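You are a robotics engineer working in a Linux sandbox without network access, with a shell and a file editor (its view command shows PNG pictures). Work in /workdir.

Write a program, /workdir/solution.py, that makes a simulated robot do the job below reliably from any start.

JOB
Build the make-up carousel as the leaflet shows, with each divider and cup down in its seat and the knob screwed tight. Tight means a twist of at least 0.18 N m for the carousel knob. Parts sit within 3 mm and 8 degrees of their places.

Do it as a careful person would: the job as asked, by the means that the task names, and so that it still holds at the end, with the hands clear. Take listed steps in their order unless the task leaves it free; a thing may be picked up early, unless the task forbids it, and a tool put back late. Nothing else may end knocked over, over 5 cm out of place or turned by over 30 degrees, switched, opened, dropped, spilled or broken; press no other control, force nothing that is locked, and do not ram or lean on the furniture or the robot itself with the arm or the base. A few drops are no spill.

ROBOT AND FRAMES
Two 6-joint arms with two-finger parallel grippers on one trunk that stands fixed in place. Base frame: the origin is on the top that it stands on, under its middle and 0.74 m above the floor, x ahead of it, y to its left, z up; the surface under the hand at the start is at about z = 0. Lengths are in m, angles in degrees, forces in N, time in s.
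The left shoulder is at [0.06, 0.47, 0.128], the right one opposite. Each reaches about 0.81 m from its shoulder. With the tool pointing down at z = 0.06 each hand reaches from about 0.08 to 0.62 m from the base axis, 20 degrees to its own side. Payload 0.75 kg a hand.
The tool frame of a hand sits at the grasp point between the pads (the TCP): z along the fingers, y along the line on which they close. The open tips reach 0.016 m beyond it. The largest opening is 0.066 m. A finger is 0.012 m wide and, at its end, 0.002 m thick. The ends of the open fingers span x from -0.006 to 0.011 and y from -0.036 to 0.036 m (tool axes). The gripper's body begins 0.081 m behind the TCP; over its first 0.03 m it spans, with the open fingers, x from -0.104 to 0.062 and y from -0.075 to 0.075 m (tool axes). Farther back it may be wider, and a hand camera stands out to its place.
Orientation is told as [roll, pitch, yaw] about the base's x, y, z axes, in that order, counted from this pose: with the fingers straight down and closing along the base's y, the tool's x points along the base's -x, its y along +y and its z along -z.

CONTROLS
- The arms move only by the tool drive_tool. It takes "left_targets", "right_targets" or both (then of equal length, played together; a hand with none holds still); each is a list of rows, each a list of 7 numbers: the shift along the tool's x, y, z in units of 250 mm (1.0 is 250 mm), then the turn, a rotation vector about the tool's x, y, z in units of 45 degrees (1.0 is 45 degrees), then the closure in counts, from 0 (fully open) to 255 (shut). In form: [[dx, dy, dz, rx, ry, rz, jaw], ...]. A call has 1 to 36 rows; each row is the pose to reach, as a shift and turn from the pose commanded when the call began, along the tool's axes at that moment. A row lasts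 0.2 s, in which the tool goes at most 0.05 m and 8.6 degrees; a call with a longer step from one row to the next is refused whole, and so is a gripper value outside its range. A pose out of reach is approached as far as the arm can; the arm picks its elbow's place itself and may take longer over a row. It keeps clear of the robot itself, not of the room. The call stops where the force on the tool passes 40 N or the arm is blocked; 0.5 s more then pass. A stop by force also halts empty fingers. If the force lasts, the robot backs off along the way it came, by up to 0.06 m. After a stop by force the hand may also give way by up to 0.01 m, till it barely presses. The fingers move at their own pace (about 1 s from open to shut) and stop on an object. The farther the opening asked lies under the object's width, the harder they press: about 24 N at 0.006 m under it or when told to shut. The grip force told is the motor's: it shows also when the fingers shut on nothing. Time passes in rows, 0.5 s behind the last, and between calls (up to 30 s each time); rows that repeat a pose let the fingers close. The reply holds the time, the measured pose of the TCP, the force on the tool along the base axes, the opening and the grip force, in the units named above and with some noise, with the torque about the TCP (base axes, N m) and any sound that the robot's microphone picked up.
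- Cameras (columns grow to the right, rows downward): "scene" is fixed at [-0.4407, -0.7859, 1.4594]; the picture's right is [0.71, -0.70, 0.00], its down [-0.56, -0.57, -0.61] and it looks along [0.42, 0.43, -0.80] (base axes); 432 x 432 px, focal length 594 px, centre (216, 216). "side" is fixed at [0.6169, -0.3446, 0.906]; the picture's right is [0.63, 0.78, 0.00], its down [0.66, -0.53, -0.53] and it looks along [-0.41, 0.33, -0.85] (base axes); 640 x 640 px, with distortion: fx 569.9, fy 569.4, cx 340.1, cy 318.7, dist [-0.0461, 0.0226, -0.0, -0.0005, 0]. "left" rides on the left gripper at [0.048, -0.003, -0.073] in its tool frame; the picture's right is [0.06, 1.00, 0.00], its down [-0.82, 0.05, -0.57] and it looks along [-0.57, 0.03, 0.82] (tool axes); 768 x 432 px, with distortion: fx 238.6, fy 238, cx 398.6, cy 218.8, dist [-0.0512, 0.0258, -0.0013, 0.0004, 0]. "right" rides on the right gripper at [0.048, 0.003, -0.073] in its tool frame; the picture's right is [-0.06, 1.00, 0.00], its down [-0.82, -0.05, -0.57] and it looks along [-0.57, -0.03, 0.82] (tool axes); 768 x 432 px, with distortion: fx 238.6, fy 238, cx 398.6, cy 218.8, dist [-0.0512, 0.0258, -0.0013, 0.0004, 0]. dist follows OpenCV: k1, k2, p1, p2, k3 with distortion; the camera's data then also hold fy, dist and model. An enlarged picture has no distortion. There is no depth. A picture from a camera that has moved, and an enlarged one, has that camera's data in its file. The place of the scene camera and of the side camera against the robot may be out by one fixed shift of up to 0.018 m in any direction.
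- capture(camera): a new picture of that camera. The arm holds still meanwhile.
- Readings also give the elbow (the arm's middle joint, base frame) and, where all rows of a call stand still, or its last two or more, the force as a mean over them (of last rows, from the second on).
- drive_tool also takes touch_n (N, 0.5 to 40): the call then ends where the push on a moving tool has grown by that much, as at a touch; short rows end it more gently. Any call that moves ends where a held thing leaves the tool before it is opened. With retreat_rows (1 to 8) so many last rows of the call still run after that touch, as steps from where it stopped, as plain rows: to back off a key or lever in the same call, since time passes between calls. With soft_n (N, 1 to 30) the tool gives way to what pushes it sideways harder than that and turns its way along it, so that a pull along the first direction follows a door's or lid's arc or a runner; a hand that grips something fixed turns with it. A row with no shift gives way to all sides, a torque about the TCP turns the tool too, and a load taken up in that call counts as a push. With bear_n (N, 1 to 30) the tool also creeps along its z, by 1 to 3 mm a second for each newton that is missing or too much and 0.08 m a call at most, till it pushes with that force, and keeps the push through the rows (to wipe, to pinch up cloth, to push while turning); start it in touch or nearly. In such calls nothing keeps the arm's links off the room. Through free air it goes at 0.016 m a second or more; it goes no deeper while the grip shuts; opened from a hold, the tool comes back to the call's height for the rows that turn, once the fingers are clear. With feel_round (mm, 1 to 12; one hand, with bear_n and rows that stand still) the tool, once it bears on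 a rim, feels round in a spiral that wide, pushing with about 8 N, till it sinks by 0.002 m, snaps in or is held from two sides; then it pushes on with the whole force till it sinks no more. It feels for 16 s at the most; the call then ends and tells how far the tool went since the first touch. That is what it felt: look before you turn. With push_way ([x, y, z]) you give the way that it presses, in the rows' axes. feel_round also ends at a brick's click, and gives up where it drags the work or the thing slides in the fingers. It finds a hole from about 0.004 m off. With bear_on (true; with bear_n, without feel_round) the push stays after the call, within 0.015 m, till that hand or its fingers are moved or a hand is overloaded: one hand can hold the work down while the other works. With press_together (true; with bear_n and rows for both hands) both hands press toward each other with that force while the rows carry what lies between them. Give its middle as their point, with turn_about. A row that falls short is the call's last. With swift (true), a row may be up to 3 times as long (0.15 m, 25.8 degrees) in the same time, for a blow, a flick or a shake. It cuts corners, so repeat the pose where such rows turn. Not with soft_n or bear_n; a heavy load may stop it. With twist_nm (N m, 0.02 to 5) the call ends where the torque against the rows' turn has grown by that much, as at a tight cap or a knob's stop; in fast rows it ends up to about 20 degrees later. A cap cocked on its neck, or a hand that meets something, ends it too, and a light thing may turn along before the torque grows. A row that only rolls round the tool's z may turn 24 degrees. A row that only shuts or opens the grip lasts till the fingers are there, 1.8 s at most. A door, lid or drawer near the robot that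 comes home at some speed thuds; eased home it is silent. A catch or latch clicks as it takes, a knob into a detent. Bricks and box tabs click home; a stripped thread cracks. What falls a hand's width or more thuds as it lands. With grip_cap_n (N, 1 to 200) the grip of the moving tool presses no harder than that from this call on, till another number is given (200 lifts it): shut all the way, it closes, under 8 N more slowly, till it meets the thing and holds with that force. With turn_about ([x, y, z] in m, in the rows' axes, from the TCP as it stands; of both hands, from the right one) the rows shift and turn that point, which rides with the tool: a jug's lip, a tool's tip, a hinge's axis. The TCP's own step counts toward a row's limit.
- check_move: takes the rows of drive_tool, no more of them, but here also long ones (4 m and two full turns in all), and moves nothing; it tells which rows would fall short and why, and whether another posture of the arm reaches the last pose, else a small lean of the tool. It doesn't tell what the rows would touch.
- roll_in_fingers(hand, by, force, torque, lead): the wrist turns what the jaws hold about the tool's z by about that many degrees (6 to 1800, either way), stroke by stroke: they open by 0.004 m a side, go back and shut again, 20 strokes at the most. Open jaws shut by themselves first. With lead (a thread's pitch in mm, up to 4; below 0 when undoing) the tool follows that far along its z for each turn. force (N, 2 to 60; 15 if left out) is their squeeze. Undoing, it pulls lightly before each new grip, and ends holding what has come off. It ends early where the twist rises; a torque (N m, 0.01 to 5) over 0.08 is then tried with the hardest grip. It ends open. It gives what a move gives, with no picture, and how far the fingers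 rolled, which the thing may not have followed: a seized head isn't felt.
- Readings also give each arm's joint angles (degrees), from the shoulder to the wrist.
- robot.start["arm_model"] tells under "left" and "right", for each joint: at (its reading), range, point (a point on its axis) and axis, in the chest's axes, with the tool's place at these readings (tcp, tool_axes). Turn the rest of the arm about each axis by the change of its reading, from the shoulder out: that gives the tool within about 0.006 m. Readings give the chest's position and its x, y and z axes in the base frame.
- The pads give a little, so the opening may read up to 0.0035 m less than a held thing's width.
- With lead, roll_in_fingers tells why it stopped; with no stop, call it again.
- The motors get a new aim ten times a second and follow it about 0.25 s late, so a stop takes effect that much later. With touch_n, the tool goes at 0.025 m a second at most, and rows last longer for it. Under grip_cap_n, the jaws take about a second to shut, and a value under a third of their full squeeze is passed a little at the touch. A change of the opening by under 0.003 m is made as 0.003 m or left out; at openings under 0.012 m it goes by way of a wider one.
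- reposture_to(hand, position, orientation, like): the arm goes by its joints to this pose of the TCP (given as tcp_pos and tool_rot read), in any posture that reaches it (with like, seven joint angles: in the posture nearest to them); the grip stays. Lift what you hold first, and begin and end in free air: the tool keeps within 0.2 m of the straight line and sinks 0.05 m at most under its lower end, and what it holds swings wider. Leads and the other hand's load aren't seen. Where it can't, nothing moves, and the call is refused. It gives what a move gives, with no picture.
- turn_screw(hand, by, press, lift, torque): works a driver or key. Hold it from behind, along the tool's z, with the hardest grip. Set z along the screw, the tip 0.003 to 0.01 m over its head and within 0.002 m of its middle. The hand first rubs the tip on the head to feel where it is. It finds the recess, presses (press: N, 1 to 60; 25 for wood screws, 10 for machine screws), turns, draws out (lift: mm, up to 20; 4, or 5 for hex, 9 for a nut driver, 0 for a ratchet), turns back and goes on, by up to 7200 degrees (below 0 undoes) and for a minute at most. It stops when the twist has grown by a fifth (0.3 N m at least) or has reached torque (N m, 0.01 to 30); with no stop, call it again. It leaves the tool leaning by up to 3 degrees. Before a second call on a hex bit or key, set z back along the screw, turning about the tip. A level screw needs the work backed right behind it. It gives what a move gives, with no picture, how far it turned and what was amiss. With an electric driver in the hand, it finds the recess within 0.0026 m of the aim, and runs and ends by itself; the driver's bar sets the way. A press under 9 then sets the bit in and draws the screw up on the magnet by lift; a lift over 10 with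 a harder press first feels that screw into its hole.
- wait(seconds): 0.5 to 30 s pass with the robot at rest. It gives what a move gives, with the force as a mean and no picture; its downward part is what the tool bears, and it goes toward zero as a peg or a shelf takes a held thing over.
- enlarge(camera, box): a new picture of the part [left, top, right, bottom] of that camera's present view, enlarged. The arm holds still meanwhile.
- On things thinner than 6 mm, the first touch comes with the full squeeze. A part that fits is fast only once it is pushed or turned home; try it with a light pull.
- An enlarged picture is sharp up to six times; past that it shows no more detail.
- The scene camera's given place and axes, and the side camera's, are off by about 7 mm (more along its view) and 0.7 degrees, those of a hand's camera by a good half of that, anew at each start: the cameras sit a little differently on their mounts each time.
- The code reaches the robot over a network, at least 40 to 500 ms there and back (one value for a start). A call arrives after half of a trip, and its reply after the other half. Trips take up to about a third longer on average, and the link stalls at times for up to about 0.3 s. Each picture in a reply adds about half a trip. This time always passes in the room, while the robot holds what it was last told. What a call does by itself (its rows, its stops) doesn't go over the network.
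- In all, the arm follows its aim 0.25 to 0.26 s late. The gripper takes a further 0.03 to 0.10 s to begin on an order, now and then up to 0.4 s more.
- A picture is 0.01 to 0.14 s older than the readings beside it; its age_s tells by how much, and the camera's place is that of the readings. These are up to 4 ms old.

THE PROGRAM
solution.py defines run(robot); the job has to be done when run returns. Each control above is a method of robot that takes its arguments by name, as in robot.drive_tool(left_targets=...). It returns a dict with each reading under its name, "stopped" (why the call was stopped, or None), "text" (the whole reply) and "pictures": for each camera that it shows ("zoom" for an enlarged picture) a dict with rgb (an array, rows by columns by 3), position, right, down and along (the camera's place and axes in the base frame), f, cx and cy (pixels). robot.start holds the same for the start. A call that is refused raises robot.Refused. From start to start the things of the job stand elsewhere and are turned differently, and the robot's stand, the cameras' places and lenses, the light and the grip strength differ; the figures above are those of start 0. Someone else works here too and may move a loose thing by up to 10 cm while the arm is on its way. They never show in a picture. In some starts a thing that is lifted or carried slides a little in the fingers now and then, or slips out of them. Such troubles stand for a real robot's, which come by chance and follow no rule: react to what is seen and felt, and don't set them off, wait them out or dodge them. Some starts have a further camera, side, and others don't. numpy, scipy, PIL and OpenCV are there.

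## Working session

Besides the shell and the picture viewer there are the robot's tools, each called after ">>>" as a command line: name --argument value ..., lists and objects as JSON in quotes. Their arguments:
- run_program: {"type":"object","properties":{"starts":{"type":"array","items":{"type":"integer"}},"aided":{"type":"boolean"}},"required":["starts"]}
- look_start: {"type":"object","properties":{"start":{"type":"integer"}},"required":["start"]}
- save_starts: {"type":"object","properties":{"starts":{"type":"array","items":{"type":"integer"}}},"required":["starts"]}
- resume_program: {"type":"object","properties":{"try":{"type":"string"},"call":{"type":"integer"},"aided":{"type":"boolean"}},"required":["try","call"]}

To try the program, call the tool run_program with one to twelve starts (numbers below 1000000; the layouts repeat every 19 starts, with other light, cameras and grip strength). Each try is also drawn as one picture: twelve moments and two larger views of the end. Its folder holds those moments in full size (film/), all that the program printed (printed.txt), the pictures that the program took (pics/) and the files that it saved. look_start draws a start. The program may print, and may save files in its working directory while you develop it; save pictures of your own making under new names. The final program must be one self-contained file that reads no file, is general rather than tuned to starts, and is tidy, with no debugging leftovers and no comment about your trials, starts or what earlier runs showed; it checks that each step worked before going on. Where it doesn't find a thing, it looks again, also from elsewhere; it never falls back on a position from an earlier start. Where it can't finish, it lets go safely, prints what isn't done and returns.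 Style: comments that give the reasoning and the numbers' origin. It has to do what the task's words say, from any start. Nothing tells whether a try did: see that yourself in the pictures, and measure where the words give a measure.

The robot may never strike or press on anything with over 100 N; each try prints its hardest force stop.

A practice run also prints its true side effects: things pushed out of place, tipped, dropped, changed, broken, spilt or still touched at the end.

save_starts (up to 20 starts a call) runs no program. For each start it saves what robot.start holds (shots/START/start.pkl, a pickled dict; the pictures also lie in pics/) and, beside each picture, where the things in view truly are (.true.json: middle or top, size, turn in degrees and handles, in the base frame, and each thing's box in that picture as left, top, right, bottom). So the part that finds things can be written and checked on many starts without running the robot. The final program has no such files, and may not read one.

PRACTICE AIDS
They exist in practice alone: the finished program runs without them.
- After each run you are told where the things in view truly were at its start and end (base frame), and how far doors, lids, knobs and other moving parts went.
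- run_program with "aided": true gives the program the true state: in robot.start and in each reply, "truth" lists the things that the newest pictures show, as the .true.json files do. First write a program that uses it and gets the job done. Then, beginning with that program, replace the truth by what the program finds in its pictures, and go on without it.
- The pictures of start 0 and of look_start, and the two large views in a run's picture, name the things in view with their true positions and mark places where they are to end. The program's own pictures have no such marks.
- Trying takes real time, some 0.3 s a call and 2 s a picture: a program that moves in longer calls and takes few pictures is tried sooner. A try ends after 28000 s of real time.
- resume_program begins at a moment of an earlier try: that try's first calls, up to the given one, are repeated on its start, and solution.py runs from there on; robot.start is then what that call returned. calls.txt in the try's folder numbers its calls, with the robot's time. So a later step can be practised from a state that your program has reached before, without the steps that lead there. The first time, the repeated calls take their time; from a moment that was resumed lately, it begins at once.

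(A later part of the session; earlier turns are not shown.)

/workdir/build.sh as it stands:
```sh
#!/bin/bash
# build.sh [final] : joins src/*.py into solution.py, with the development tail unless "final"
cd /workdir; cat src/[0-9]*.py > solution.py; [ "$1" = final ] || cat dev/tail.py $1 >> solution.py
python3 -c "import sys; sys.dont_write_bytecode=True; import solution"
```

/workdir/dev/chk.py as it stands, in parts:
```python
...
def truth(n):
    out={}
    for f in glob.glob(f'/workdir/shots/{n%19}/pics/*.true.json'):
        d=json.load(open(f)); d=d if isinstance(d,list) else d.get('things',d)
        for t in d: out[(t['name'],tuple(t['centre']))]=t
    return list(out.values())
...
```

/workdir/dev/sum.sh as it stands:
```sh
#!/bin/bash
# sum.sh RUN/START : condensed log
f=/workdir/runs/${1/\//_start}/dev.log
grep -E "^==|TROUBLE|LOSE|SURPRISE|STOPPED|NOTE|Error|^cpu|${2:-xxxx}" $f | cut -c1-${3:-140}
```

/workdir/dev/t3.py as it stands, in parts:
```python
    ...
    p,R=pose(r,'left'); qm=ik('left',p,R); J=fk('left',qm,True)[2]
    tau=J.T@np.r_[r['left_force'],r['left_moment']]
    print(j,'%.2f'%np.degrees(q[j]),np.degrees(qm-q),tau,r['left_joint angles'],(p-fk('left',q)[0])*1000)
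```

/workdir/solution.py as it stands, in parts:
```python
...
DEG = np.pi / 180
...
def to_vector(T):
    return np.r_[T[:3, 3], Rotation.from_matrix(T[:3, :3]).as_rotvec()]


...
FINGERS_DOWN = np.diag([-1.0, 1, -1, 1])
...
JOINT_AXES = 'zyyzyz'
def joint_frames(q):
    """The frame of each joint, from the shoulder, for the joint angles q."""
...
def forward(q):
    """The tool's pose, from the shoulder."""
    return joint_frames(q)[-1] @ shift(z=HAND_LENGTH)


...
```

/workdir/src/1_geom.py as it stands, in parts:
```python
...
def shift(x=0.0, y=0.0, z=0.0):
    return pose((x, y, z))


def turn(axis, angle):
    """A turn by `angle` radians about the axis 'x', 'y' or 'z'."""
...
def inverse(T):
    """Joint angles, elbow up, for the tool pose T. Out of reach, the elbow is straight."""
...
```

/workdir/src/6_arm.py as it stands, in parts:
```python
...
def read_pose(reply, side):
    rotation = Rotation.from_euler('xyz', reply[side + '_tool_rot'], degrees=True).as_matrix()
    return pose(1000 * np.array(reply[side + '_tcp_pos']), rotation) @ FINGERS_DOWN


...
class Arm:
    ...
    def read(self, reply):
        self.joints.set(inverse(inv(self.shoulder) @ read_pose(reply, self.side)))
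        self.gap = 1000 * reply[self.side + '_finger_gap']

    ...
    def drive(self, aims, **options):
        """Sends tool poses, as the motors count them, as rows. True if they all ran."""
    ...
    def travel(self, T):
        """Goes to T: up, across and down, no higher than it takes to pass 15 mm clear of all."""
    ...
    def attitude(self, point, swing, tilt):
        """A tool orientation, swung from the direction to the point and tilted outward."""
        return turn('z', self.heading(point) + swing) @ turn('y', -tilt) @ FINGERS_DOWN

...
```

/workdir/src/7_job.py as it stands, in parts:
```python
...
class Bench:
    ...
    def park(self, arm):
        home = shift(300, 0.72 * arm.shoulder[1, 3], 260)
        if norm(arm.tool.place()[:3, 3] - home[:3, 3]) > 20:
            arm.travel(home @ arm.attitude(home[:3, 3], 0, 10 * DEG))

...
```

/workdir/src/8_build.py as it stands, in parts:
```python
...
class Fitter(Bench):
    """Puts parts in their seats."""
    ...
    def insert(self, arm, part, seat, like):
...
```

View /workdir/start0/pics/000_side.png

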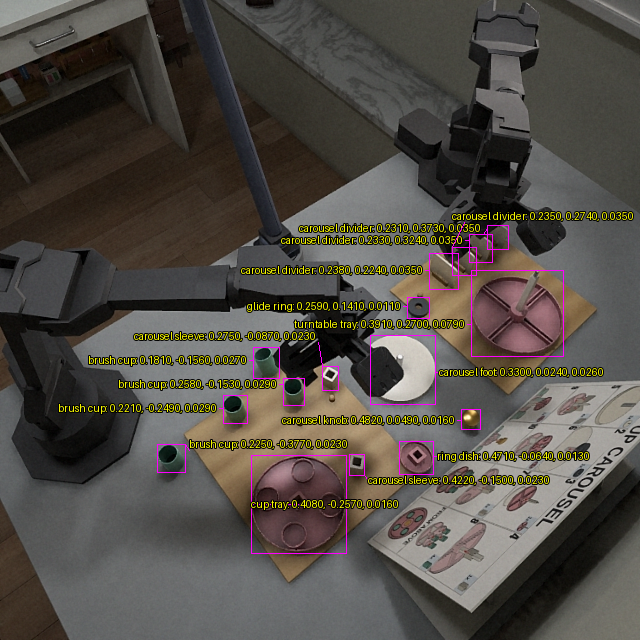

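```bash
cd /workdir; ls runs/014_start23 runs/014_start23/film; dev/sum.sh 014/23; python3 - <<'E'
import sys; sys.path.insert(0,'dev'); from chk import truth
import numpy as np
for n in range(19):
    T=truth(n)
    print(n, ' '.join(f"{t['name'].replace('make-up','').replace('carousel','').strip()[:8]}({t['centre'][0]*1e3:.0f},{t['centre'][1]*1e3:.0f}{'/%d'%t['tilt'] if t.get('tilt',0)>3 else ''})" for t in T if any(k in t['name'] for k in ('foot','ring','sleeve','brush cup','dish','knob'))))
E
```

```text
runs/014_start23:
arm.txt
calls.txt
dev.log
film
film.png
pics
printed.txt
rec.txt
s
solution.py
v

runs/014_start23/film:
00_0s.png
01_33s.png
02_60s.png
03_98s.png
04_138s.png
05_180s.png
06_235s.png
07_298s.png
08_370s.png
09_483s.png
10_595s.png
11_708s.png
== mount ring call 69
== fetch ring left [230. 115.  10.] tilt 20 q [-63.  25. 102.  -3.  52.  31.]
== insert ring in hand [-0.21 -0.05 -0.34 -0.03 -0.1   0.17]
== mount turntable call 141
== fetch turntable left [372. 237.  79.] tilt 20 q [-43.   9. 103.  16.  57. -46.]
== insert turntable in hand [-0.37 -0.19  0.38  0.09 -0.21 -0.31]
== mount sleeve call 218
== fetch sleeve left [ 259. -111.   23.] tilt 30 q [-66.  49.  63. -17.  45.  34.]
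== insert sleeve in hand [ 0.55 -0.32  0.18  0.02 -0.18  0.07]
== mount divider call 305
== fetch divider left [206. 315.  34.] tilt 20 q [-63. -16. 141.  24.  52. -76.]
== insert divider in hand [ 1.68 -0.31 -1.12  0.27 -1.03 -0.16]
== mount divider call 381
== fetch divider left [204. 213.  32.] tilt 20 q [-73.   4. 124.  25.  52. -87.]
== insert divider in hand [ 1.36 -0.35 -1.93  0.38 -0.91 -0.43]
cpu 47
0 foot(330,24) glide ri(259,141) sleeve(275,-87) brush cu(181,-156/19) brush cu(258,-153) brush cu(221,-249) brush cu(225,-377) sleeve(422,-150) ring dis(471,-64/10) knob(482,49)
1 foot(255,72) glide ri(262,192) sleeve(321,-39) brush cu(252,-53) brush cu(230,-121) brush cu(276,-184) brush cu(200,-289) sleeve(224,-178) ring dis(388,-2/8) knob(427,-94)
2 foot(252,37) glide ri(192,165) sleeve(194,-71) brush cu(206,-117) brush cu(218,-177) brush cu(180,-239) brush cu(85,-304) sleeve(236,-264) ring dis(408,-23) knob(406,-148)
3 foot(257,38) glide ri(218,160) sleeve(228,-314) brush cu(136,-100) brush cu(185,-169) brush cu(245,-243) brush cu(151,-356/13) sleeve(240,-171) ring dis(347,-99) knob(374,36)
4 foot(343,31) glide ri(217,123/15) sleeve(253,-103) brush cu(181,-102) brush cu(182,-170) brush cu(216,-250) brush cu(199,-321) sleeve(230,-198) ring dis(406,-97) knob(328,-111)
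5 foot(322,80) glide ri(217,195) sleeve(290,1/68) brush cu(319,-80) brush cu(235,-133) brush cu(230,-189) brush cu(82,-290) sleeve(289,-157) ring dis(423,-51) knob(454,82)
6 foot(315,-17) glide ri(282,94) sleeve(333,-185) brush cu(205,-137) brush cu(230,-221) brush cu(281,-281) brush cu(153,-281) sleeve(224,-316) ring dis(440,-24) knob(440,-94/76)
7 foot(324,-19) glide ri(242,115) sleeve(274,-122) brush cu(208,-145) brush cu(297,-309) brush cu(230,-289) brush cu(143,-307) sleeve(302,-225) ring dis(452,-165) knob(477,-11)
8 foot(258,36) glide ri(192,165) sleeve(129,-168/14) brush cu(152,-98) brush cu(180,-171) brush cu(180,-239) brush cu(124,-334/12) sleeve(227,-264) ring dis(397,-54/8) knob(387,-125)
9 foot(322,30) glide ri(255,142) sleeve(156,-186/90) brush cu(195,-74) brush cu(236,-176) brush cu(302,-253) brush cu(183,-347/18) sleeve(326,-157) ring dis(445,10) knob(483,-87)
10 foot(323,-13) glide ri(350,299) sleeve(201,-198) brush cu(248,-147) brush cu(291,-310) brush cu(230,-289) brush cu(154,-333) sleeve(305,-248) ring dis(396,-141) knob(454,1)
11 foot(226,46) glide ri(160,171) sleeve(293,-67) brush cu(145,-93) brush cu(171,-168) brush cu(174,-236) brush cu(123,-339/13) sleeve(242,-213) ring dis(400,49) knob(365,-70)
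12 foot(335,76) glide ri(199,180/15) sleeve(317,-87) brush cu(200,-7/16) brush cu(230,-132) brush cu(252,-186) brush cu(100,-295) sleeve(302,-125) ring dis(458,-77) knob(459,46)
13 foot(376,-27) glide ri(194,94) sleeve(276,-149) brush cu(185,-108/15) brush cu(230,-221) brush cu(262,-298) brush cu(146,-303) sleeve(294,-201) ring dis(438,-140) knob(362,-135)
14 foot(307,-32) glide ri(364,295) sleeve(302,-155) brush cu(230,-153) brush cu(230,-221) brush cu(219,-276) brush cu(149,-347) sleeve(270,-273) ring dis(452,10) knob(476,-79)
15 foot(320,68) glide ri(224,187) sleeve(275,-43) brush cu(194,-63) brush cu(230,-121) brush cu(253,-184) brush cu(200,-188) sleeve(305,-104) ring dis(448,-21) knob(422,124)
16 foot(294,-12) glide ri(198,108) sleeve(334,-141) brush cu(181,-149/20) brush cu(281,-202) brush cu(230,-289) brush cu(181,-370/20) sleeve(283,-309) ring dis(459,-182) knob(423,-60)
17 foot(277,35) glide ri(226,186) sleeve(243,-328) brush cu(166,-80) brush cu(180,-171) brush cu(198,-256) brush cu(154,-338) sleeve(300,-153) ring dis(392,80) knob(360,-124)
18 foot(274,32) glide ri(161,165) sleeve(239,-81) brush cu(163,-80) brush cu(180,-171) brush cu(192,-245) brush cu(128,-328/15) sleeve(240,-254) ring dis(352,-93) knob(414,68)
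```

```bash
cd /workdir; awk '/== mount sleeve/,/== mount divider/' runs/014_start23/dev.log | grep -E "move|CHECK|==|jaw" | cut -c1-170 | head -80
```

```text
== mount sleeve call 218
== fetch sleeve left [ 259. -111.   23.] tilt 30 q [-66.  49.  63. -17.  45.  34.]
   move 219 right n=17 at [ 297.2 -340.3  261.4] err [-2.78 -1.91  1.35] F [4.0, 2.4, 2.5] gap 65.9 
   jaw 220 left 34.0 -> 34.4 grip 0.0
   move 222 left n=48 at [259.4 -82.1  78.2] err [ 0.96  0.82 -2.03] F [0.0, -1.1, 2.9] gap 34.4 
   move 224 left n=2 at [259.2 -93.7  59.6] err [ 0.57 -0.55 -2.13] F [-3.1, 7.1, 0.6] gap 34.4 
   move 225 left n=1 at [262.1 -92.8  63.2] err [3.41 0.41 1.47] F [4.4, -10.3, -0.8] gap 34.4 
   move 226 left n=1 at [260.4 -92.7  61.8] err [1.74 0.44 0.03] F [-2.6, 5.5, 0.9] gap 34.4 
   move 227 left n=1 at [259.6 -92.5  60. ] err [ 0.98  0.69 -1.82] F [-2.2, 5.8, 1.8] gap 34.4 
   move 228 left n=1 at [259.1 -93.6  62.1] err [ 0.45 -0.39  0.38] F [0.9, -2.6, -2.5] gap 34.4 
   move 229 left n=1 at [258.9 -93.6  62.1] err [ 0.28 -0.47  0.38] F [5.2, -10.6, -1.7] gap 34.4 
   move 231 left n=1 at [259.1 -95.7  58.7] err [-0.49 -0.47 -0.31] F [-3.6, 8.2, 0.4] gap 34.4 
   move 232 left n=1 at [260.6 -96.1  54.9] err [ 1.18  0.57 -1.56] F [-4.0, 7.8, -0.2] gap 34.4 
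   move 233 left n=1 at [261.2 -97.7  53.4] err [ 1.91  0.32 -0.45] F [-3.1, 6.8, 1.5] gap 34.4 
   move 234 left n=1 at [260.  -98.9  50. ] err [ 0.8   0.53 -1.33] F [-3.4, 9.1, 0.3] gap 34.4 
   move 235 left n=1 at [ 259.6 -100.6   47.3] err [ 0.57  0.24 -1.38] F [-3.4, 8.8, -0.4] gap 34.4 
   move 236 left n=1 at [ 260.1 -103.1   44.8] err [ 1.17 -0.81 -1.3 ] F [-3.8, 7.8, 2.2] gap 34.4 
   move 237 left n=1 at [ 260.3 -103.8   43.6] err [ 1.49 -0.09  0.1 ] F [-2.9, 6.8, 0.9] gap 34.4 
   move 238 left n=1 at [ 260.7 -106.7   40.5] err [ 1.96 -1.65 -0.43] F [-4.4, 8.7, 1.3] gap 34.4 
   move 239 left n=1 at [ 259.8 -105.5   40.6] err [ 1.08 -0.47 -0.3 ] F [5.3, -12.0, -2.2] gap 34.4 
   move 240 left n=1 at [ 259.7 -105.7   41.6] err [ 0.97 -0.58  0.6 ] F [4.2, -10.8, -2.2] gap 34.4 
   move 241 left n=1 at [ 260.1 -105.3   41.2] err [ 1.39 -0.27  0.23] F [6.0, -12.1, -1.8] gap 34.4 
   move 242 left n=1 at [ 259.8 -104.7   40.7] err [ 1.1   0.33 -0.26] F [5.6, -12.2, -2.4] gap 34.4 
   move 243 left n=1 at [ 258.6 -104.2   41.7] err [-0.1   0.85  0.76] F [5.4, -10.7, -2.0] gap 34.4 
   move 244 left n=1 at [ 258.7 -105.1   41.9] err [ 0.04 -0.08  0.96] F [-2.9, 7.9, 0.6] gap 34.4 
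   jaw 246 left 0.0 -> 21.0 grip 29.1
   move 247 left n=4 at [ 259.4 -106.8   88.8] err [ 0.59 -1.4   2.02] F [0.9, -1.2, -5.0] gap 21.0 
== insert sleeve in hand [ 0.55 -0.32  0.18  0.02 -0.18  0.07]
   move 250 left n=48 at [346.   23.6 223.1] err [-0.87  1.47  2.54] F [4.5, -10.3, 3.0] gap 21.0 miss [  1.02   1.08 132.56  -0.11   0.36  -0.18]
   move 251 right n=17 at [ 279.5 -106.1  269.9] err [-1.56 -0.2   1.1 ] F [-2.2, -4.9, -2.5] gap 65.9 
   CHECK [[True, True], [True, True]] miss [  1.32   1.19 132.74  -0.01   0.32  -0.11]
   move 254 left n=1 at [345.1  19.3 208.3] err [-2.01 -2.77 -3.13] F [0.0, -0.8, 3.5] gap 21.0 miss [ -3.     1.51 117.86   0.18  -0.26  -0.41]
   move 255 left n=1 at [347.6  21.6 208.6] err [ 0.44 -0.39 -2.9 ] F [0.9, -0.9, -4.3] gap 21.0 miss [ -0.19  -0.33 118.07   0.28  -0.18  -0.06]
   move 256 left n=1 at [344.   20.3 212.2] err [-3.13 -1.75  0.77] F [3.1, -4.5, -2.5] gap 21.0 miss [ -2.5    2.66 121.78  -0.08   0.21  -0.15]
   move 257 left n=1 at [346.8  21.2 208.4] err [-0.31 -0.79 -3.04] F [-4.4, 8.1, -2.9] gap 21.0 miss [ -0.59   0.25 117.94   0.16  -0.44  -0.21]
   move 258 left n=1 at [346.1  22.9 216.9] err [-0.99  0.86  5.41] F [4.6, -10.3, 2.7] gap 21.0 miss [  0.2    1.04 126.44  -0.17   0.74   0.17]
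   move 259 left n=1 at [346.6  21.6 211.3] err [-0.51 -0.47 -0.13] F [-4.4, 8.3, -3.4] gap 21.0 miss [ -0.59   0.45 120.86   0.08   0.01  -0.25]
   CHECK [[True, True], [True, True]] miss [ -0.43   0.   119.99   0.12  -0.1   -0.26]
   move 262 left n=1 at [346.1  22.7 193. ] err [-0.93  0.81 -2.97] F [0.5, -0.4, 2.2] gap 21.0 miss [  0.63   1.23 102.5    0.25  -0.1   -0.28]
   move 263 left n=1 at [347.5  22.2 195.6] err [ 0.55  0.29 -0.37] F [-3.1, 8.2, -2.5] gap 21.0 miss [  0.46  -0.56 105.14  -0.13  -0.07   0.21]
   move 264 left n=1 at [346.5  21.7 196.1] err [-0.53 -0.17  0.14] F [-1.3, 3.8, -3.9] gap 21.0 miss [ -0.37   0.59 105.63   0.18   0.18   0.27]
   move 265 left n=1 at [346.8  21.6 196.5] err [-0.25 -0.28  0.46] F [2.1, -6.2, 2.2] gap 21.0 miss [ -0.38   0.22 105.96   0.06   0.09   0.02]
   move 266 left n=1 at [346.8  21.6 196.4] err [-0.25 -0.28  0.44] F [2.8, -5.9, 2.6] gap 21.0 miss [ -0.32   0.22 105.94   0.06   0.01   0.07]
   move 267 left n=1 at [347.2  22.2 195.9] err [ 0.19  0.32 -0.05] F [4.7, -9.9, 1.3] gap 21.0 miss [  0.35  -0.03 105.44   0.15  -0.01  -0.03]
   CHECK [[True, True], [True, True]] miss [  0.36  -0.26 105.08   0.18  -0.02   0.  ]
   move 270 left n=1 at [346.9  22.5 197.2] err [-0.16  0.61  1.23] F [4.8, -11.4, 1.8] gap 21.0 miss [  0.43   0.19 106.74  -0.15   0.18  -0.24]
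   move 271 left n=1 at [346.6  21.4 197.4] err [-0.49 -0.48  1.49] F [-3.5, 9.1, -3.2] gap 21.0 miss [ -0.65   0.29 107.01  -0.15   0.1   -0.19]
   move 272 left n=1 at [346.9  21.  195.7] err [-0.21 -0.9  -0.28] F [-2.8, 5.2, -2.6] gap 21.0 miss [ -0.87  -0.07 105.23  -0.14  -0.07   0.1 ]
   move 273 left n=1 at [347.9  22.  196.9] err [0.79 0.12 0.98] F [3.8, -8.9, 0.7] gap 21.0 miss [  0.18  -0.72 106.48   0.06   0.18   0.16]
   move 274 left n=1 at [347.   22.  197.1] err [-0.03  0.12  1.2 ] F [3.8, -6.8, -0.8] gap 21.0 miss [ -0.     0.09 106.7    0.05   0.17  -0.13]
   move 275 left n=1 at [345.7  20.7 194.3] err [-1.34 -1.2  -1.59] F [-0.1, 2.4, 0.6] gap 21.0 miss [ -1.36   1.03 103.91  -0.06  -0.17  -0.25]
   move 276 left n=1 at [345.3  20.8 192.9] err [-0.69 -0.15 -0.08] F [0.5, -1.6, 3.7] gap 21.0 miss [ -1.25   1.46 102.46  -0.06  -0.34  -0.16]
   move 277 left n=1 at [345.6  21.8 193.2] err [-0.73  0.61  1.6 ] F [5.4, -10.5, 2.1] gap 21.0 miss [ -0.45   1.45 102.75  -0.04   0.01  -0.35]
   move 278 left n=1 at [347.1  23.  191.5] err [0.56 1.54 1.28] F [-0.5, -1.8, 3.4] gap 21.0 miss [  1.07   0.16 101.04  -0.05  -0.08  -0.3 ]
   move 279 left n=1 at [346.7  22.2 187.7] err [-0.13  0.49 -1.13] F [-2.1, 3.9, 0.6] gap 21.0 miss [ 0.35  0.53 97.23  0.14 -0.36 -0.36]
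   move 280 left n=1 at [346.2  21.8 185.2] err [-0.84 -0.16 -2.24] F [2.4, -4.8, 3.3] gap 21.0 miss [-0.3   0.9  94.74  0.17 -0.08 -0.3 ]
   CHECK [[True, True], [True, True]] miss [-0.27  0.41 94.11  0.18 -0.34 -0.3 ]
   move 283 left n=1 at [346.1  21.6 177.9] err [-0.67  0.07  0.83] F [0.5, -0.5, 3.1] gap 21.0 miss [-0.34  1.01 87.35  0.1  -0.31 -0.53]
   move 284 left n=1 at [346.8  21.4 169.7] err [ 0.04 -0.12  0.26] F [0.2, -1.3, 3.0] gap 21.0 miss [-0.35  0.27 79.18  0.13 -0.3  -0.54]
   move 285 left n=1 at [346.7  22.4 161.2] err [-0.17  0.79 -0.63] F [0.3, -1.5, 2.9] gap 21.0 miss [ 0.52  0.61 70.7   0.08 -0.26 -0.35]
   move 286 left n=1 at [346.6  23.  155.1] err [-0.24  1.41  0.81] F [0.5, -1.1, 2.7] gap 21.0 miss [ 1.11  0.8  64.55  0.12 -0.16 -0.21]
   move 287 left n=1 at [346.   23.3 147.4] err [-0.88  1.63  0.73] F [0.3, -1.5, 4.0] gap 21.0 miss [ 1.22  1.41 56.88  0.07 -0.13 -0.22]
   move 288 left n=1 at [346.1  22.4 138.9] err [-0.79  0.76 -0.18] F [0.2, -1.0, 3.3] gap 21.0 miss [ 0.47  1.2  48.36  0.19 -0.22 -0.28]
   move 289 left n=1 at [346.3  22.2 131.7] err [-0.7   0.49  0.24] F [0.5, -0.6, 3.2] gap 21.0 miss [ 0.25  1.05 41.19  0.22 -0.2  -0.29]
   move 290 left n=1 at [346.3  21.9 124.9] err [-0.74  0.12  1.06] F [0.6, -0.8, 2.6] gap 21.0 miss [-0.09  0.94 34.42  0.16 -0.18 -0.29]
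   move 291 left n=1 at [346.9  22.  117.6] err [-0.13  0.25  1.3 ] F [-1.1, -1.0, 2.7] gap 21.0 miss [ 0.18  0.36 27.06  0.18 -0.17 -0.4 ]
   move 292 left n=1 at [346.8  22.8 109.8] err [-0.27  0.97  1.1 ] F [0.7, -0.8, 2.3] gap 21.0 miss [ 0.83  0.54 19.28  0.05 -0.05 -0.16]
   move 293 left n=1 at [346.5  22.  102. ] err [-0.62  0.11  0.93] F [1.4, -1.0, 3.6] gap 21.0 miss [-0.11  0.71 11.51  0.08  0.05 -0.31]
   move 294 left n=1 at [346.8  21.8  94.2] err [-0.36 -0.06  0.71] F [0.4, -0.6, 3.1] gap 21.0 miss [-0.15  0.36  3.71  0.02 -0.02 -0.27]
   move 295 left n=1 at [346.7  22.   92.6] err [-0.16  0.19 -0.3 ] F [0.0, 0.8, 3.3] gap 21.0 miss [ 0.09  0.55  2.06  0.12 -0.11 -0.23]
   move 296 left n=1 at [347.   21.7  92.1] err [ 0.03 -0.13  0.56] F [0.3, -1.3, 3.6] gap 21.0 miss [-0.22  0.17  1.58  0.03 -0.01 -0.28]
   move 297 left n=1 at [346.9  21.4  90.8] err [-0.07 -0.45  0.59] F [0.3, -0.8, 3.6] gap 21.0 miss [-0.53  0.14  0.27  0.03 -0.01 -0.38]
   move 298 left n=1 at [346.8  21.3  90.8] err [-0.22 -0.57  1.92] F [-0.6, -1.3, 10.5] gap 21.0 miss [-0.63  0.01  0.29 -0.26 -0.08 -0.53]
   move 299 left n=1 at [346.8  21.4  90.7] err [-0.32 -0.49  3.2 ] F [0.2, -3.8, 11.3] gap 21.0 miss [-0.66  0.01  0.23 -0.34  0.1  -0.53]
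   CHECK [[True, True], [True, True]] miss [-0.48 -0.39  0.03 -0.36  0.06 -0.07]
   jaw 302 left 34.0 -> 33.9 grip 0.1
   move 303 left n=3 at [323.6  27.9 132. ] err [-1.9   0.04  5.04] F [1.2, -0.6, -5.2] gap 33.9 
   CHECK [[True, True], [True, True]] miss [-0.32 -0.36  0.12 -0.22 -0.12  0.16]
== mount divider call 305
```

```bash
cd /workdir; cat > dev/t24.py <<'E'
import sys; sys.path.insert(0,'/workdir'); sys.dont_write_bytecode=True
from solution import *
import numpy as np
def tau(q,F,M):
    fr=joint_frames(q); p=forward(q)[:3,3]
    out=[]
    for T,a in zip(fr,JOINT_AXES):
        ax=T[:3,'xyz'.index(a)]; out.append(ax@(np.cross((p-T[:3,3])/1000,F)+M))
    return np.array(out)
for run in sys.argv[1:]:
  R=[eval(l) for l in open(f'/workdir/runs/{run.replace("/","_start")}/arm.txt')]
  for side in 'left','right':
    rows=[r for r in R if r[1]==side and r[3] is None]
    lag=np.array([np.array(r[5][-1])-r[6] for r in rows]); t=np.array([tau(np.array(r[6])*DEG,np.array(r[7]),np.array(r[8])) for r in rows])
    print(run,side,len(rows))
    for j in range(6):
        A=np.c_[t[:,j],np.ones(len(t))]; c=np.linalg.lstsq(A,lag[:,j],rcond=None)[0]; res=lag[:,j]-A@c
        print('  j',j,'deg/Nm %.3f off %.2f'%tuple(c),'res %.3f'%res.std(),'lag sd %.3f'%lag[:,j].std(),'tau pct',np.percentile(t[:,j],[2,15,50,85,98]).round(2),'ac %.2f'%np.corrcoef(res[1:],res[:-1])[0,1])
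E
python3 dev/t24.py 014/23 014/24
```

```text
014/23 left 134
  j 0 deg/Nm -0.122 off 0.07 res 0.223 lag sd 0.226 tau pct [-0.67 -0.31 -0.03  0.28  0.65] ac 0.58
  j 1 deg/Nm -0.370 off -0.12 res 0.595 lag sd 0.684 tau pct [-1.41 -0.95  0.08  0.6   1.66] ac 0.32
  j 2 deg/Nm -0.235 off 0.04 res 0.256 lag sd 0.441 tau pct [-2.82 -1.52 -0.51  1.94  2.49] ac 0.44
  j 3 deg/Nm 0.171 off -0.45 res 0.400 lag sd 0.401 tau pct [-0.31 -0.19 -0.    0.16  0.31] ac 0.80
  j 4 deg/Nm 0.074 off 0.05 res 0.353 lag sd 0.359 tau pct [-1.94 -0.87  0.04  1.15  1.63] ac 0.62
  j 5 deg/Nm -2.228 off 0.40 res 0.393 lag sd 0.401 tau pct [-0.09 -0.04  0.    0.03  0.07] ac 0.68
014/23 right 26
  j 0 deg/Nm -0.151 off 0.15 res 0.234 lag sd 0.238 tau pct [-0.51 -0.18  0.04  0.28  0.59] ac 0.05
  j 1 deg/Nm 0.640 off 0.24 res 0.379 lag sd 0.454 tau pct [-0.42 -0.24  0.15  0.53  0.99] ac 0.19
  j 2 deg/Nm -0.186 off -0.45 res 0.229 lag sd 0.436 tau pct [-2.54 -1.91  1.51  2.14  2.78] ac -0.36
  j 3 deg/Nm -0.905 off -0.13 res 0.340 lag sd 0.370 tau pct [-0.23 -0.18 -0.01  0.16  0.33] ac -0.49
  j 4 deg/Nm -0.021 off 0.11 res 0.268 lag sd 0.269 tau pct [-1.8  -1.25  0.31  1.39  1.8 ] ac -0.18
  j 5 deg/Nm 3.422 off 0.06 res 0.374 lag sd 0.382 tau pct [-0.04 -0.03 -0.    0.02  0.04] ac -0.22
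014/24 left 66
  j 0 deg/Nm -0.380 off -0.11 res 0.239 lag sd 0.262 tau pct [-0.5  -0.28 -0.02  0.23  0.47] ac 0.31
  j 1 deg/Nm -0.291 off 0.13 res 0.412 lag sd 0.492 tau pct [-2.76 -0.99 -0.25  0.42  1.07] ac 0.05
  j 2 deg/Nm -0.206 off -0.04 res 0.200 lag sd 0.346 tau pct [-2.11 -1.56 -0.68  1.77  2.28] ac 0.25
  j 3 deg/Nm -0.146 off -0.02 res 0.366 lag sd 0.367 tau pct [-0.24 -0.09  0.03  0.12  0.24] ac 0.50
  j 4 deg/Nm -0.005 off -0.06 res 0.238 lag sd 0.238 tau pct [-1.31 -0.85  0.05  0.95  1.3 ] ac 0.13
  j 5 deg/Nm -2.510 off -0.03 res 0.356 lag sd 0.365 tau pct [-0.06 -0.03  0.    0.04  0.06] ac 0.38
014/24 right 35
  j 0 deg/Nm 0.195 off 0.17 res 0.363 lag sd 0.367 tau pct [-0.49 -0.28 -0.01  0.3   0.59] ac 0.15
  j 1 deg/Nm 0.024 off 0.27 res 0.628 lag sd 0.628 tau pct [-0.82 -0.27  0.44  1.02  1.75] ac 0.10
  j 2 deg/Nm -0.141 off -0.32 res 0.383 lag sd 0.490 tau pct [-2.53 -1.97  1.13  2.69  3.36] ac 0.31
  j 3 deg/Nm -0.587 off -0.25 res 0.443 lag sd 0.453 tau pct [-0.34 -0.15 -0.02  0.2   0.29] ac 0.09
  j 4 deg/Nm 0.025 off 0.06 res 0.270 lag sd 0.272 tau pct [-1.93 -1.29 -0.15  1.53  2.55] ac -0.03
  j 5 deg/Nm -0.249 off 0.17 res 0.424 lag sd 0.424 tau pct [-0.05 -0.02  0.01  0.03  0.06] ac -0.28
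```

```bash
cd /workdir; cat > dev/x_servo.py <<'E'

def _run(robot):
    b = Fitter(robot); b.park(b.right); a = b.left
    P = shift(330, 60, 200) @ a.attitude(np.array([330, 60, 0.]), 0, 25 * DEG)
    a.travel(P); out = []
    def raw(q, tag, n=1):
        a.drive([a.shoulder @ forward(q)] * n)
        out.append((tag, (q / DEG).round(3).tolist(), (a.q / DEG).round(3).tolist(), a.reply['left_joint angles'], a.reply['left_force'], a.reply['left_moment'], a.reply['time']))
    q0 = inverse(inv(a.shoulder) @ a.command)
    for k in range(8): raw(q0, 'still')
    saw = np.r_[np.arange(1, 9), np.arange(7, -9, -1), np.arange(-7, 1)] * 0.25 * DEG
    for j in range(6):
        for s in saw: raw(q0 + s * np.eye(6)[j], f'j{j}')
    for k in range(4): raw(q0, 'still')
    open('servo.txt', 'w').write(repr(out))
E
./build.sh dev/x_servo.py
```

```text
(no output)
```

>>> run_program --starts '[23]'

```text
start 23: the program ran to its end; ended at 190 s after 206 calls; force stops 0; side effects: none; picture: runs/015_start23/film.png
truly, at the start (base frame, m): carousel foot middle [0.343, 0.031, 0.026], turned 177.0 degrees; glide ring middle [0.217, 0.123, 0.01], turned -87.0 degrees; turntable tray middle [0.358, 0.246, 0.079], turned 178.0 degrees; carousel divider middle [0.19, 0.371, 0.035], turned 0.0 degrees; carousel divider middle [0.19, 0.321, 0.035], turned 0.0 degrees; carousel divider middle [0.191, 0.271, 0.035], turned 0.0 degrees; carousel divider middle [0.191, 0.221, 0.035], turned 0.0 degrees; carousel sleeve middle [0.253, -0.103, 0.023], turned -89.0 degrees; cup tray middle [0.362, -0.253, 0.016], turned -89.0 degrees; brush cup middle [0.181, -0.102, 0.029], turned -89.0 degrees; brush cup middle [0.182, -0.17, 0.029], turned -89.0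 degrees; brush cup middle [0.216, -0.25, 0.029], turned 152.0 degrees; brush cup middle [0.199, -0.321, 0.029], turned 78.0 degrees; carousel sleeve middle [0.23, -0.198, 0.023], turned -121.0 degrees; ring dish middle [0.406, -0.097, 0.014], turned 12.0 degrees; carousel knob middle [0.328, -0.111, 0.022], turned 91.0 degrees
truly, at the end (base frame, m): carousel foot middle [0.343, 0.031, 0.026], turned 177.0 degrees; glide ring middle [0.217, 0.123, 0.01], turned -87.0 degrees; turntable tray middle [0.358, 0.246, 0.079], turned 178.0 degrees; carousel divider middle [0.19, 0.371, 0.035], turned 0.0 degrees; carousel divider middle [0.19, 0.321, 0.035], turned 0.0 degrees; carousel divider middle [0.191, 0.271, 0.035], turned 0.0 degrees; carousel divider middle [0.191, 0.221, 0.035], turned 0.0 degrees; carousel sleeve middle [0.253, -0.103, 0.023], turned -89.0 degrees; cup tray middle [0.362, -0.253, 0.016], turned -89.0 degrees; brush cup middle [0.181, -0.102, 0.029], turned -89.0 degrees; brush cup middle [0.182, -0.17, 0.029], turned -89.0 degrees; brush cup middle [0.216, -0.25, 0.029], turned 152.0 degrees; brush cup middle [0.199, -0.321, 0.029], turned 78.0 degrees; carousel sleeve middle [0.23, -0.198, 0.023], turned -121.0 degrees; ring dish middle [0.406, -0.097, 0.014], turned 12.0 degrees; carousel knob middle [0.328, -0.111, 0.022], turned 91.0 degrees
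```

```bash
cd /workdir; python3 - <<'E'
import numpy as np
np.set_printoptions(precision=2,suppress=True,linewidth=220)
R=eval(open('runs/015_start23/servo.txt').read())
q0=np.array(R[0][1]); print(q0)
for r in R[:8]+R[-4:]: print(r[0],np.array(r[2])-q0,r[3],r[4],r[5],r[6])
for j in range(6):
    rr=[r for r in R if r[0]==f'j{j}']
    print('j',j)
    print(' aim',np.array([r[1][j]-q0[j] for r in rr]))
    print(' q  ',np.array([r[2][j]-q0[j] for r in rr]))
    print(' others sd',np.array([np.array(r[2])-q0 for r in rr]).std(0))
E
```

```text
[-56.78  21.24  75.9    0.    58.36   0.15]
still [-0.16 -0.22 -0.17  0.54  0.59 -0.56] [56.9, 9.8, 0.0, 86.9, -0.5, 59.0, 0.3] [-1.2, 2.8, 0.8] [0.15, 0.18, 0.01] 12.4
still [-0.16 -0.22 -0.17  0.54  0.59 -0.56] [56.9, 9.8, 0.0, 86.9, -0.5, 59.0, 0.3] [-2.2, 3.1, 1.0] [0.12, 0.15, 0.03] 13.3
still [-0.16 -0.19 -0.19  0.54  0.58 -0.56] [56.9, 9.8, 0.0, 86.9, -0.5, 59.0, 0.3] [-2.0, 2.5, 0.7] [0.14, 0.18, 0.01] 14.2
still [-0.16 -0.19 -0.19  0.54  0.58 -0.56] [56.9, 9.8, 0.0, 86.9, -0.5, 59.0, 0.3] [-1.3, 2.1, 1.0] [0.11, 0.14, 0.03] 15.1
still [-0.17 -0.17 -0.19  0.54  0.57 -0.57] [56.9, 9.8, 0.0, 86.9, -0.5, 59.0, 0.3] [-1.1, 3.4, 0.7] [0.11, 0.15, 0.02] 15.9
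still [-0.16 -0.16 -0.21  0.54  0.57 -0.55] [56.9, 9.9, 0.0, 86.9, -0.5, 59.0, 0.3] [-2.3, 2.5, 0.6] [0.08, 0.18, 0.0] 16.8
still [-0.16 -0.14 -0.21  0.54  0.56 -0.56] [56.9, 9.9, 0.0, 86.9, -0.5, 59.0, 0.3] [-1.0, 2.1, 1.1] [0.09, 0.15, 0.0] 17.7
still [-0.14 -0.15 -0.21  0.48  0.56 -0.42] [56.9, 9.9, 0.0, 86.9, -0.5, 59.0, 0.3] [-0.9, 1.4, -0.2] [0.11, 0.15, 0.03] 18.6
still [-0.21  0.23 -0.07  0.66  0.05 -0.85] [57.0, 10.2, 0.0, 87.0, -0.6, 58.5, 0.6] [0.9, -0.8, 1.0] [0.07, 0.13, 0.01] 187.8
still [-0.21  0.23 -0.07  0.66  0.05 -0.85] [57.0, 10.2, 0.0, 87.0, -0.6, 58.5, 0.6] [0.9, 0.5, -0.1] [0.08, 0.15, 0.0] 188.7
still [-0.21  0.23 -0.07  0.66  0.05 -0.85] [57.0, 10.2, 0.0, 87.0, -0.6, 58.5, 0.6] [-1.2, -0.4, -0.1] [0.06, 0.09, 0.01] 189.5
still [-0.18  0.21 -0.04  0.65  0.04 -0.82] [57.0, 10.2, 0.0, 87.0, -0.6, 58.5, 0.6] [0.6, 0.1, 0.4] [0.02, 0.12, 0.02] 190.4
j 0
 aim [ 0.25  0.5   0.75  1.    1.25  1.5   1.75  2.    1.75  1.5   1.25  1.    0.75  0.5   0.25  0.   -0.25 -0.5  -0.75 -1.   -1.25 -1.5  -1.75 -2.   -1.75 -1.5  -1.25 -1.   -0.75 -0.5  -0.25  0.  ]
 q   [-0.04  0.23  0.75  0.95  1.08  1.25  1.56  1.93  1.9   1.69  1.29  0.81  0.84  0.67  0.37  0.06 -0.09 -0.33 -0.81 -0.98 -1.08 -1.26 -1.64 -1.75 -1.75 -1.51 -1.25 -0.96 -0.71 -0.61 -0.49 -0.09]
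 others sd [1.11 0.04 0.11 0.14 0.19 0.2 ]
j 1
 aim [ 0.25  0.5   0.75  1.    1.25  1.5   1.75  2.    1.75  1.5   1.25  1.    0.75  0.5   0.25  0.   -0.25 -0.5  -0.75 -1.   -1.25 -1.5  -1.75 -2.   -1.75 -1.5  -1.25 -1.   -0.75 -0.5  -0.25  0.  ]
 q   [ 0.02  0.11  0.36  0.55  0.82  1.01  1.43  1.81  1.86  1.87  1.84  1.79  1.73  1.64  1.36  1.09  0.9   0.62  0.51  0.14 -0.1  -0.38 -0.64 -0.75 -0.82 -0.87 -0.89 -0.88 -0.88 -0.88 -0.67 -0.41]
 others sd [0.04 1.   0.08 0.09 0.21 0.06]
j 2
 aim [ 0.25  0.5   0.75  1.    1.25  1.5   1.75  2.    1.75  1.5   1.25  1.    0.75  0.5   0.25  0.   -0.25 -0.5  -0.75 -1.   -1.25 -1.5  -1.75 -2.   -1.75 -1.5  -1.25 -1.   -0.75 -0.5  -0.25  0.  ]
 q   [ 0.2   0.37  0.56  0.72  1.08  1.12  1.46  1.89  1.94  1.53  1.38  1.1   0.77  0.7   0.67  0.08 -0.12 -0.37 -0.61 -0.84 -1.07 -1.28 -1.68 -2.2  -2.13 -2.11 -1.79 -1.6  -1.16 -0.99 -0.95 -0.42]
 others sd [0.07 0.13 1.24 0.15 0.23 0.11]
j 3
 aim [ 0.25  0.5   0.75  1.    1.25  1.5   1.75  2.    1.75  1.5   1.25  1.    0.75  0.5   0.25  0.   -0.25 -0.5  -0.75 -1.   -1.25 -1.5  -1.75 -2.   -1.75 -1.5  -1.25 -1.   -0.75 -0.5  -0.25  0.  ]
 q   [ 0.17  0.83  0.84  0.9   1.64  1.72  1.77  2.08  2.17  2.23  1.69  1.56  1.57  0.94  0.95  0.39  0.31  0.31 -0.21 -0.36 -0.91 -0.9  -0.9  -1.69 -1.69 -1.38 -1.39 -1.11 -0.56 -0.56 -0.3  -0.14]
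 others sd [0.06 0.03 0.1  1.2  0.13 0.15]
j 4
 aim [ 0.25  0.5   0.75  1.    1.25  1.5   1.75  2.    1.75  1.5   1.25  1.    0.75  0.5   0.25  0.   -0.25 -0.5  -0.75 -1.   -1.25 -1.5  -1.75 -2.   -1.75 -1.5  -1.25 -1.   -0.75 -0.5  -0.25  0.  ]
 q   [ 0.38  0.48  0.46  1.07  1.07  1.79  1.9   1.9   1.88  1.88  1.76  1.06  1.06  0.95  0.97  0.23  0.26 -0.38 -0.38 -0.33 -1.22 -1.23 -1.2  -1.69 -1.6  -1.46 -1.44 -1.47 -1.22 -0.66 -0.53 -0.27]
 others sd [0.04 0.03 0.11 0.1  1.2  0.06]
j 5
 aim [ 0.25  0.5   0.75  1.    1.25  1.5   1.75  2.    1.75  1.5   1.25  1.    0.75  0.5   0.25  0.   -0.25 -0.5  -0.75 -1.   -1.25 -1.5  -1.75 -2.   -1.75 -1.5  -1.25 -1.   -0.75 -0.5  -0.25  0.  ]
 q   [ 0.15  0.15  0.32  0.32  1.23  1.23  1.22  1.36  1.35  1.57  1.13  1.01  0.71  0.7   0.28 -0.15 -0.27 -0.73 -0.76 -1.21 -1.21 -1.86 -1.88 -2.49 -2.5  -1.9  -1.89 -1.54 -1.54 -1.2  -1.19 -0.85]
 others sd [0.08 0.02 0.07 0.13 0.17 1.25]
```

```bash
cd /workdir; python3 - <<'E'
import sys; sys.dont_write_bytecode=True
from solution import *
np.set_printoptions(precision=2,suppress=True,linewidth=220)
R=eval(open('runs/015_start23/servo.txt').read())
q0=np.array(R[0][1])
for j in 5,0:
  for r in [r for r in R if r[0]==f'j{j}'][:24]:
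    A,B=forward(np.array(r[1])*DEG),forward(np.array(r[2])*DEG)
    e=to_vector(inv(A)@B); eu=lambda T:Rotation.from_matrix((T@FINGERS_DOWN)[:3,:3]).as_euler('xyz',degrees=True)
    print(np.array(r[2])-r[1],'|',B[:3,3]-A[:3,3],e[3:]/DEG,'|',eu(B),r[5])
E
```

```text
[ 0.01  0.23  0.04  0.33 -0.27 -0.1 ] | [ 1.44 -0.25 -1.85] [-0.29 -0.    0.07] | [  0.5 -24.5 -57.3] [-0.25, -0.08, -0.03]
[ 0.01  0.23  0.04  0.33 -0.27 -0.35] | [ 1.44 -0.25 -1.85] [-0.29 -0.   -0.18] | [  0.5 -24.5 -57.3] [-0.21, -0.04, 0.02]
[ 0.    0.18  0.15  0.36 -0.14 -0.43] | [ 0.95  0.56 -2.35] [-0.3   0.2  -0.25] | [  0.6 -24.3 -57.5] [-0.19, -0.09, -0.01]
[ 0.    0.18  0.15  0.36 -0.14 -0.68] | [ 0.95  0.56 -2.35] [-0.3  0.2 -0.5] | [  0.6 -24.3 -57.5] [-0.21, -0.06, 0.02]
[-0.    0.16  0.17  0.35 -0.14 -0.02] | [ 0.85  0.56 -2.25] [-0.29  0.19  0.16] | [  1.  -24.3 -58.5] [0.01, 0.0, 0.02]
[-0.    0.16  0.17  0.35 -0.14 -0.27] | [ 0.85  0.56 -2.25] [-0.29  0.19 -0.09] | [  1.  -24.3 -58.5] [0.02, 0.03, 0.0]
[-0.01  0.17  0.13  0.35 -0.12 -0.53] | [ 0.85  0.46 -2.15] [-0.29  0.19 -0.34] | [  1.  -24.3 -58.5] [-0.07, 0.0, -0.01]
[-0.13  0.18  0.1   0.57 -0.11 -0.64] | [ 0.55  0.16 -2.05] [-0.42  0.18 -0.22] | [  1.3 -24.3 -58.9] [-0.12, 0.01, -0.04]
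[-0.14  0.19  0.06  0.57 -0.08 -0.4 ] | [ 0.55  0.05 -1.95] [-0.42  0.18  0.03] | [  1.3 -24.3 -58.9] [0.02, 0.12, 0.01]
[-0.06  0.23 -0.03  0.31  0.28  0.07] | [ 0.05  0.65 -2.15] [-0.22  0.48  0.28] | [  1.1 -24.  -58.9] [-0.15, -0.2, 0.0]
[-0.09  0.22 -0.06  0.4   0.32 -0.12] | [ 0.05  0.66 -1.95] [-0.29  0.49  0.17] | [  1.  -24.  -58.5] [-0.01, 0.09, 0.01]
[-0.09  0.2  -0.03  0.44  0.21  0.01] | [ 0.25  0.55 -1.84] [-0.33  0.39  0.33] | [  1.  -24.1 -58.4] [0.15, 0.2, -0.02]
[-0.06  0.2  -0.03  0.38  0.21 -0.04] | [ 0.35  0.66 -1.84] [-0.3   0.39  0.21] | [  0.8 -24.1 -58. ] [0.06, 0.1, 0.01]
[-0.06  0.21 -0.05  0.39  0.22  0.2 ] | [ 0.34  0.55 -1.84] [-0.3   0.39  0.46] | [  0.8 -24.1 -58. ] [0.08, 0.12, -0.02]
[-0.08  0.2  -0.01  0.47  0.11  0.03] | [ 0.55  0.46 -1.75] [-0.36  0.3   0.35] | [  0.7 -24.2 -57.6] [0.1, 0.19, -0.03]
[-0.05  0.2  -0.06  0.46  0.16 -0.15] | [ 0.75  0.56 -1.55] [-0.37  0.3   0.14] | [  0.5 -24.2 -57.1] [0.16, 0.16, 0.0]
[-0.06  0.21 -0.07  0.51  0.16 -0.02] | [ 0.85  0.55 -1.55] [-0.41  0.3   0.3 ] | [  0.5 -24.2 -57. ] [0.16, 0.18, 0.03]
[-0.06  0.2  -0.05  0.52  0.25 -0.23] | [ 0.65  0.86 -1.75] [-0.42  0.4   0.09] | [  0.3 -24.1 -56.5] [0.16, 0.09, 0.02]
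[-0.08  0.19 -0.01  0.53  0.03 -0.01] | [ 0.85  0.36 -1.55] [-0.42  0.2   0.34] | [  0.3 -24.3 -56.5] [0.13, 0.06, -0.01]
[-0.08  0.19 -0.04  0.53  0.25 -0.21] | [ 0.55  0.86 -1.75] [-0.43  0.4   0.14] | [  0.1 -24.1 -56. ] [-0.19, -0.09, -0.05]
[-0.07  0.16  0.01  0.53  0.13  0.04] | [ 0.65  0.76 -1.65] [-0.43  0.3   0.39] | [  0.1 -24.2 -56. ] [0.21, 0.06, -0.04]
[-0.14  0.19 -0.04  0.61  0.16 -0.36] | [ 0.45  0.46 -1.55] [-0.47  0.29  0.09] | [ -0.1 -24.2 -55.4] [0.13, 0.2, 0.01]
[-0.16  0.19 -0.05  0.62  0.16 -0.13] | [ 0.35  0.36 -1.55] [-0.47  0.29  0.34] | [ -0.1 -24.2 -55.4] [0.2, 0.17, 0.03]
[-0.24  0.2  -0.07  0.78  0.38 -0.49] | [-0.15  0.75 -1.75] [-0.58  0.49  0.13] | [ -0.2 -24.  -54.9] [0.12, 0.06, 0.0]
[-0.29 -0.11 -0.27  0.45  0.59 -0.13] | [-1.44  0.18  1.95] [-0.27  0.2   0.37] | [  0.5 -24.3 -57.1] [0.11, 0.03, 0.01]
[-0.27 -0.11 -0.22  0.54  0.53 -0.11] | [-1.13  0.39  1.65] [-0.35  0.2   0.41] | [  0.6 -24.3 -56.9] [0.12, -0.02, 0.02]
[ 0.   -0.1  -0.22  0.19  0.51  0.27] | [-0.01  1.1   1.55] [-0.17  0.2   0.37] | [  0.4 -24.3 -56.6] [0.12, -0.04, -0.02]
[-0.05 -0.07 -0.26  0.24  0.52  0.15] | [-0.18  0.8   1.55] [-0.19  0.2   0.32] | [  0.4 -24.3 -56.3] [0.11, 0.0, -0.03]
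[-0.17 -0.07 -0.29  0.23  0.56  0.19] | [-1.06  0.18  1.76] [-0.12  0.2   0.46] | [  0.4 -24.3 -56.2] [0.17, 0.03, 0.0]
[-0.25 -0.03 -0.04  0.29 -0.04  0.03] | [-0.92 -0.93  0.55] [-0.14 -0.1   0.41] | [  0.4 -24.6 -55.9] [-0.05, 0.05, 0.02]
[-0.19 -0.02  0.01  0.38 -0.09 -0.19] | [-0.28 -0.46  0.26] [-0.25 -0.1   0.18] | [  0.4 -24.6 -55.4] [-0.07, -0.07, -0.03]
[-0.07  0.04 -0.04  0.18  0.    0.07] | [ 0.07 -0.19 -0.05] [-0.13 -0.    0.23] | [  0.3 -24.5 -55.2] [0.11, -0.01, 0.01]
[ 0.15  0.03 -0.03  0.2  -0.    0.03] | [ 1.62  0.95 -0.05] [-0.23 -0.    0.  ] | [  0.3 -24.5 -55.2] [-0.1, -0.07, 0.01]
[ 0.19 -0.05  0.11  0.19 -0.05 -0.16] | [ 1.58  1.47 -0.15] [-0.23 -0.   -0.23] | [  0.2 -24.5 -55.2] [0.01, 0.09, 0.02]
[ 0.04 -0.01  0.05  0.25 -0.04 -0.1 ] | [ 0.84  0.69 -0.15] [-0.23 -0.    0.  ] | [  0.3 -24.5 -55.7] [-0.15, -0.03, -0.02]
[-0.19 -0.    0.03  0.55  0.08 -0.6 ] | [-0.18  0.3  -0.25] [-0.39  0.1  -0.14] | [  0.4 -24.4 -55.8] [-0.26, -0.05, -0.01]
[ 0.09 -0.06  0.1   0.21  0.06 -0.21] | [ 0.79  1.3  -0.25] [-0.21  0.1  -0.18] | [  0.2 -24.4 -56. ] [-0.1, -0.17, 0.02]
[ 0.17 -0.09  0.09  0.19  0.1  -0.17] | [1.27 1.79 0.05] [-0.23  0.1  -0.23] | [  0.2 -24.4 -56.2] [-0.16, -0.19, 0.01]
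[ 0.12 -0.04  0.04  0.38  0.19 -0.18] | [ 1.36  1.88 -0.25] [-0.37  0.2  -0.09] | [  0.4 -24.3 -56.6] [-0.24, -0.05, 0.03]
[ 0.06 -0.08  0.08  0.55  0.2  -0.36] | [ 1.25  2.06 -0.15] [-0.49  0.2  -0.13] | [  0.5 -24.3 -56.8] [-0.22, -0.02, 0.01]
[ 0.16 -0.05 -0.    0.31  0.24 -0.02] | [1.44 1.93 0.05] [-0.33  0.2   0.  ] | [  0.4 -24.3 -57.2] [0.02, -0.07, -0.01]
[ 0.17 -0.03  0.04  0.26  0.19 -0.12] | [ 1.44  1.89 -0.25] [-0.29  0.2  -0.13] | [  0.3 -24.3 -57.3] [-0.03, -0.06, -0.01]
[-0.06 -0.06  0.06  0.63  0.   -0.11] | [0.95 0.94 0.15] [-0.51 -0.    0.27] | [  0.7 -24.5 -58. ] [0.11, 0.07, 0.01]
[ 0.02 -0.11  0.1   0.47  0.   -0.18] | [1.06 1.29 0.25] [-0.41 -0.    0.05] | [  0.5 -24.5 -58. ] [-0.11, -0.17, 0.0]
[ 0.17 -0.06  0.04  0.3   0.02  0.  ] | [1.88 1.53 0.25] [-0.33 -0.    0.  ] | [  0.4 -24.5 -58.2] [-0.03, -0.06, 0.0]
[ 0.24 -0.05  0.    0.18  0.05  0.08] | [2.1  1.56 0.35] [-0.25 -0.   -0.04] | [  0.3 -24.5 -58.4] [0.04, -0.1, -0.02]
[ 0.11 -0.09  0.07  0.22  0.01 -0.01] | [1.13 1.18 0.25] [-0.23 -0.    0.  ] | [  0.3 -24.5 -58.7] [0.0, -0.01, 0.0]
[ 0.25 -0.11  0.11  0.29  0.09  0.04] | [2.16 2.3  0.05] [-0.35  0.1  -0.04] | [  0.4 -24.4 -58.9] [-0.25, -0.04, 0.05]
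```

```bash
cd /workdir; cat > dev/x_servo.py <<'E'

def _run(robot):
    b = Fitter(robot); b.park(b.right); a = b.left
    P = shift(330, 60, 200) @ a.attitude(np.array([330, 60, 0.]), 0, 25 * DEG)
    a.travel(P); out = []
    def raw(T, tag, n=1):
        a.drive([T] * n); B = read_pose(a.reply, 'left')
        out.append((tag, T.tolist(), B.tolist(), a.reply['left_force'], a.reply['left_moment'], a.reply['time']))
    T = a.command
    for k in range(8): raw(T @ turn('z', (k % 2) * 0.01 * DEG), 'tiny')
    for k in range(36): T = T @ turn('z', 0.06 * DEG); raw(T, 'roll')
    for k in range(36): T = shift(z=-0.25) @ T; raw(T, 'down')
    for k in range(36): T = shift(0.22, 0.12) @ T; raw(T, 'side')
    for k in range(24): T = T @ turn('z', (-1)**k * 5 * DEG); raw(T, 'flip', 2)
    for k in range(24): T = shift(z=(-1)**k * 8) @ T; raw(T, 'bob', 2)
    open('servo.txt', 'w').write(repr(out))
E
./build.sh dev/x_servo.py
```

```text
(no output)
```

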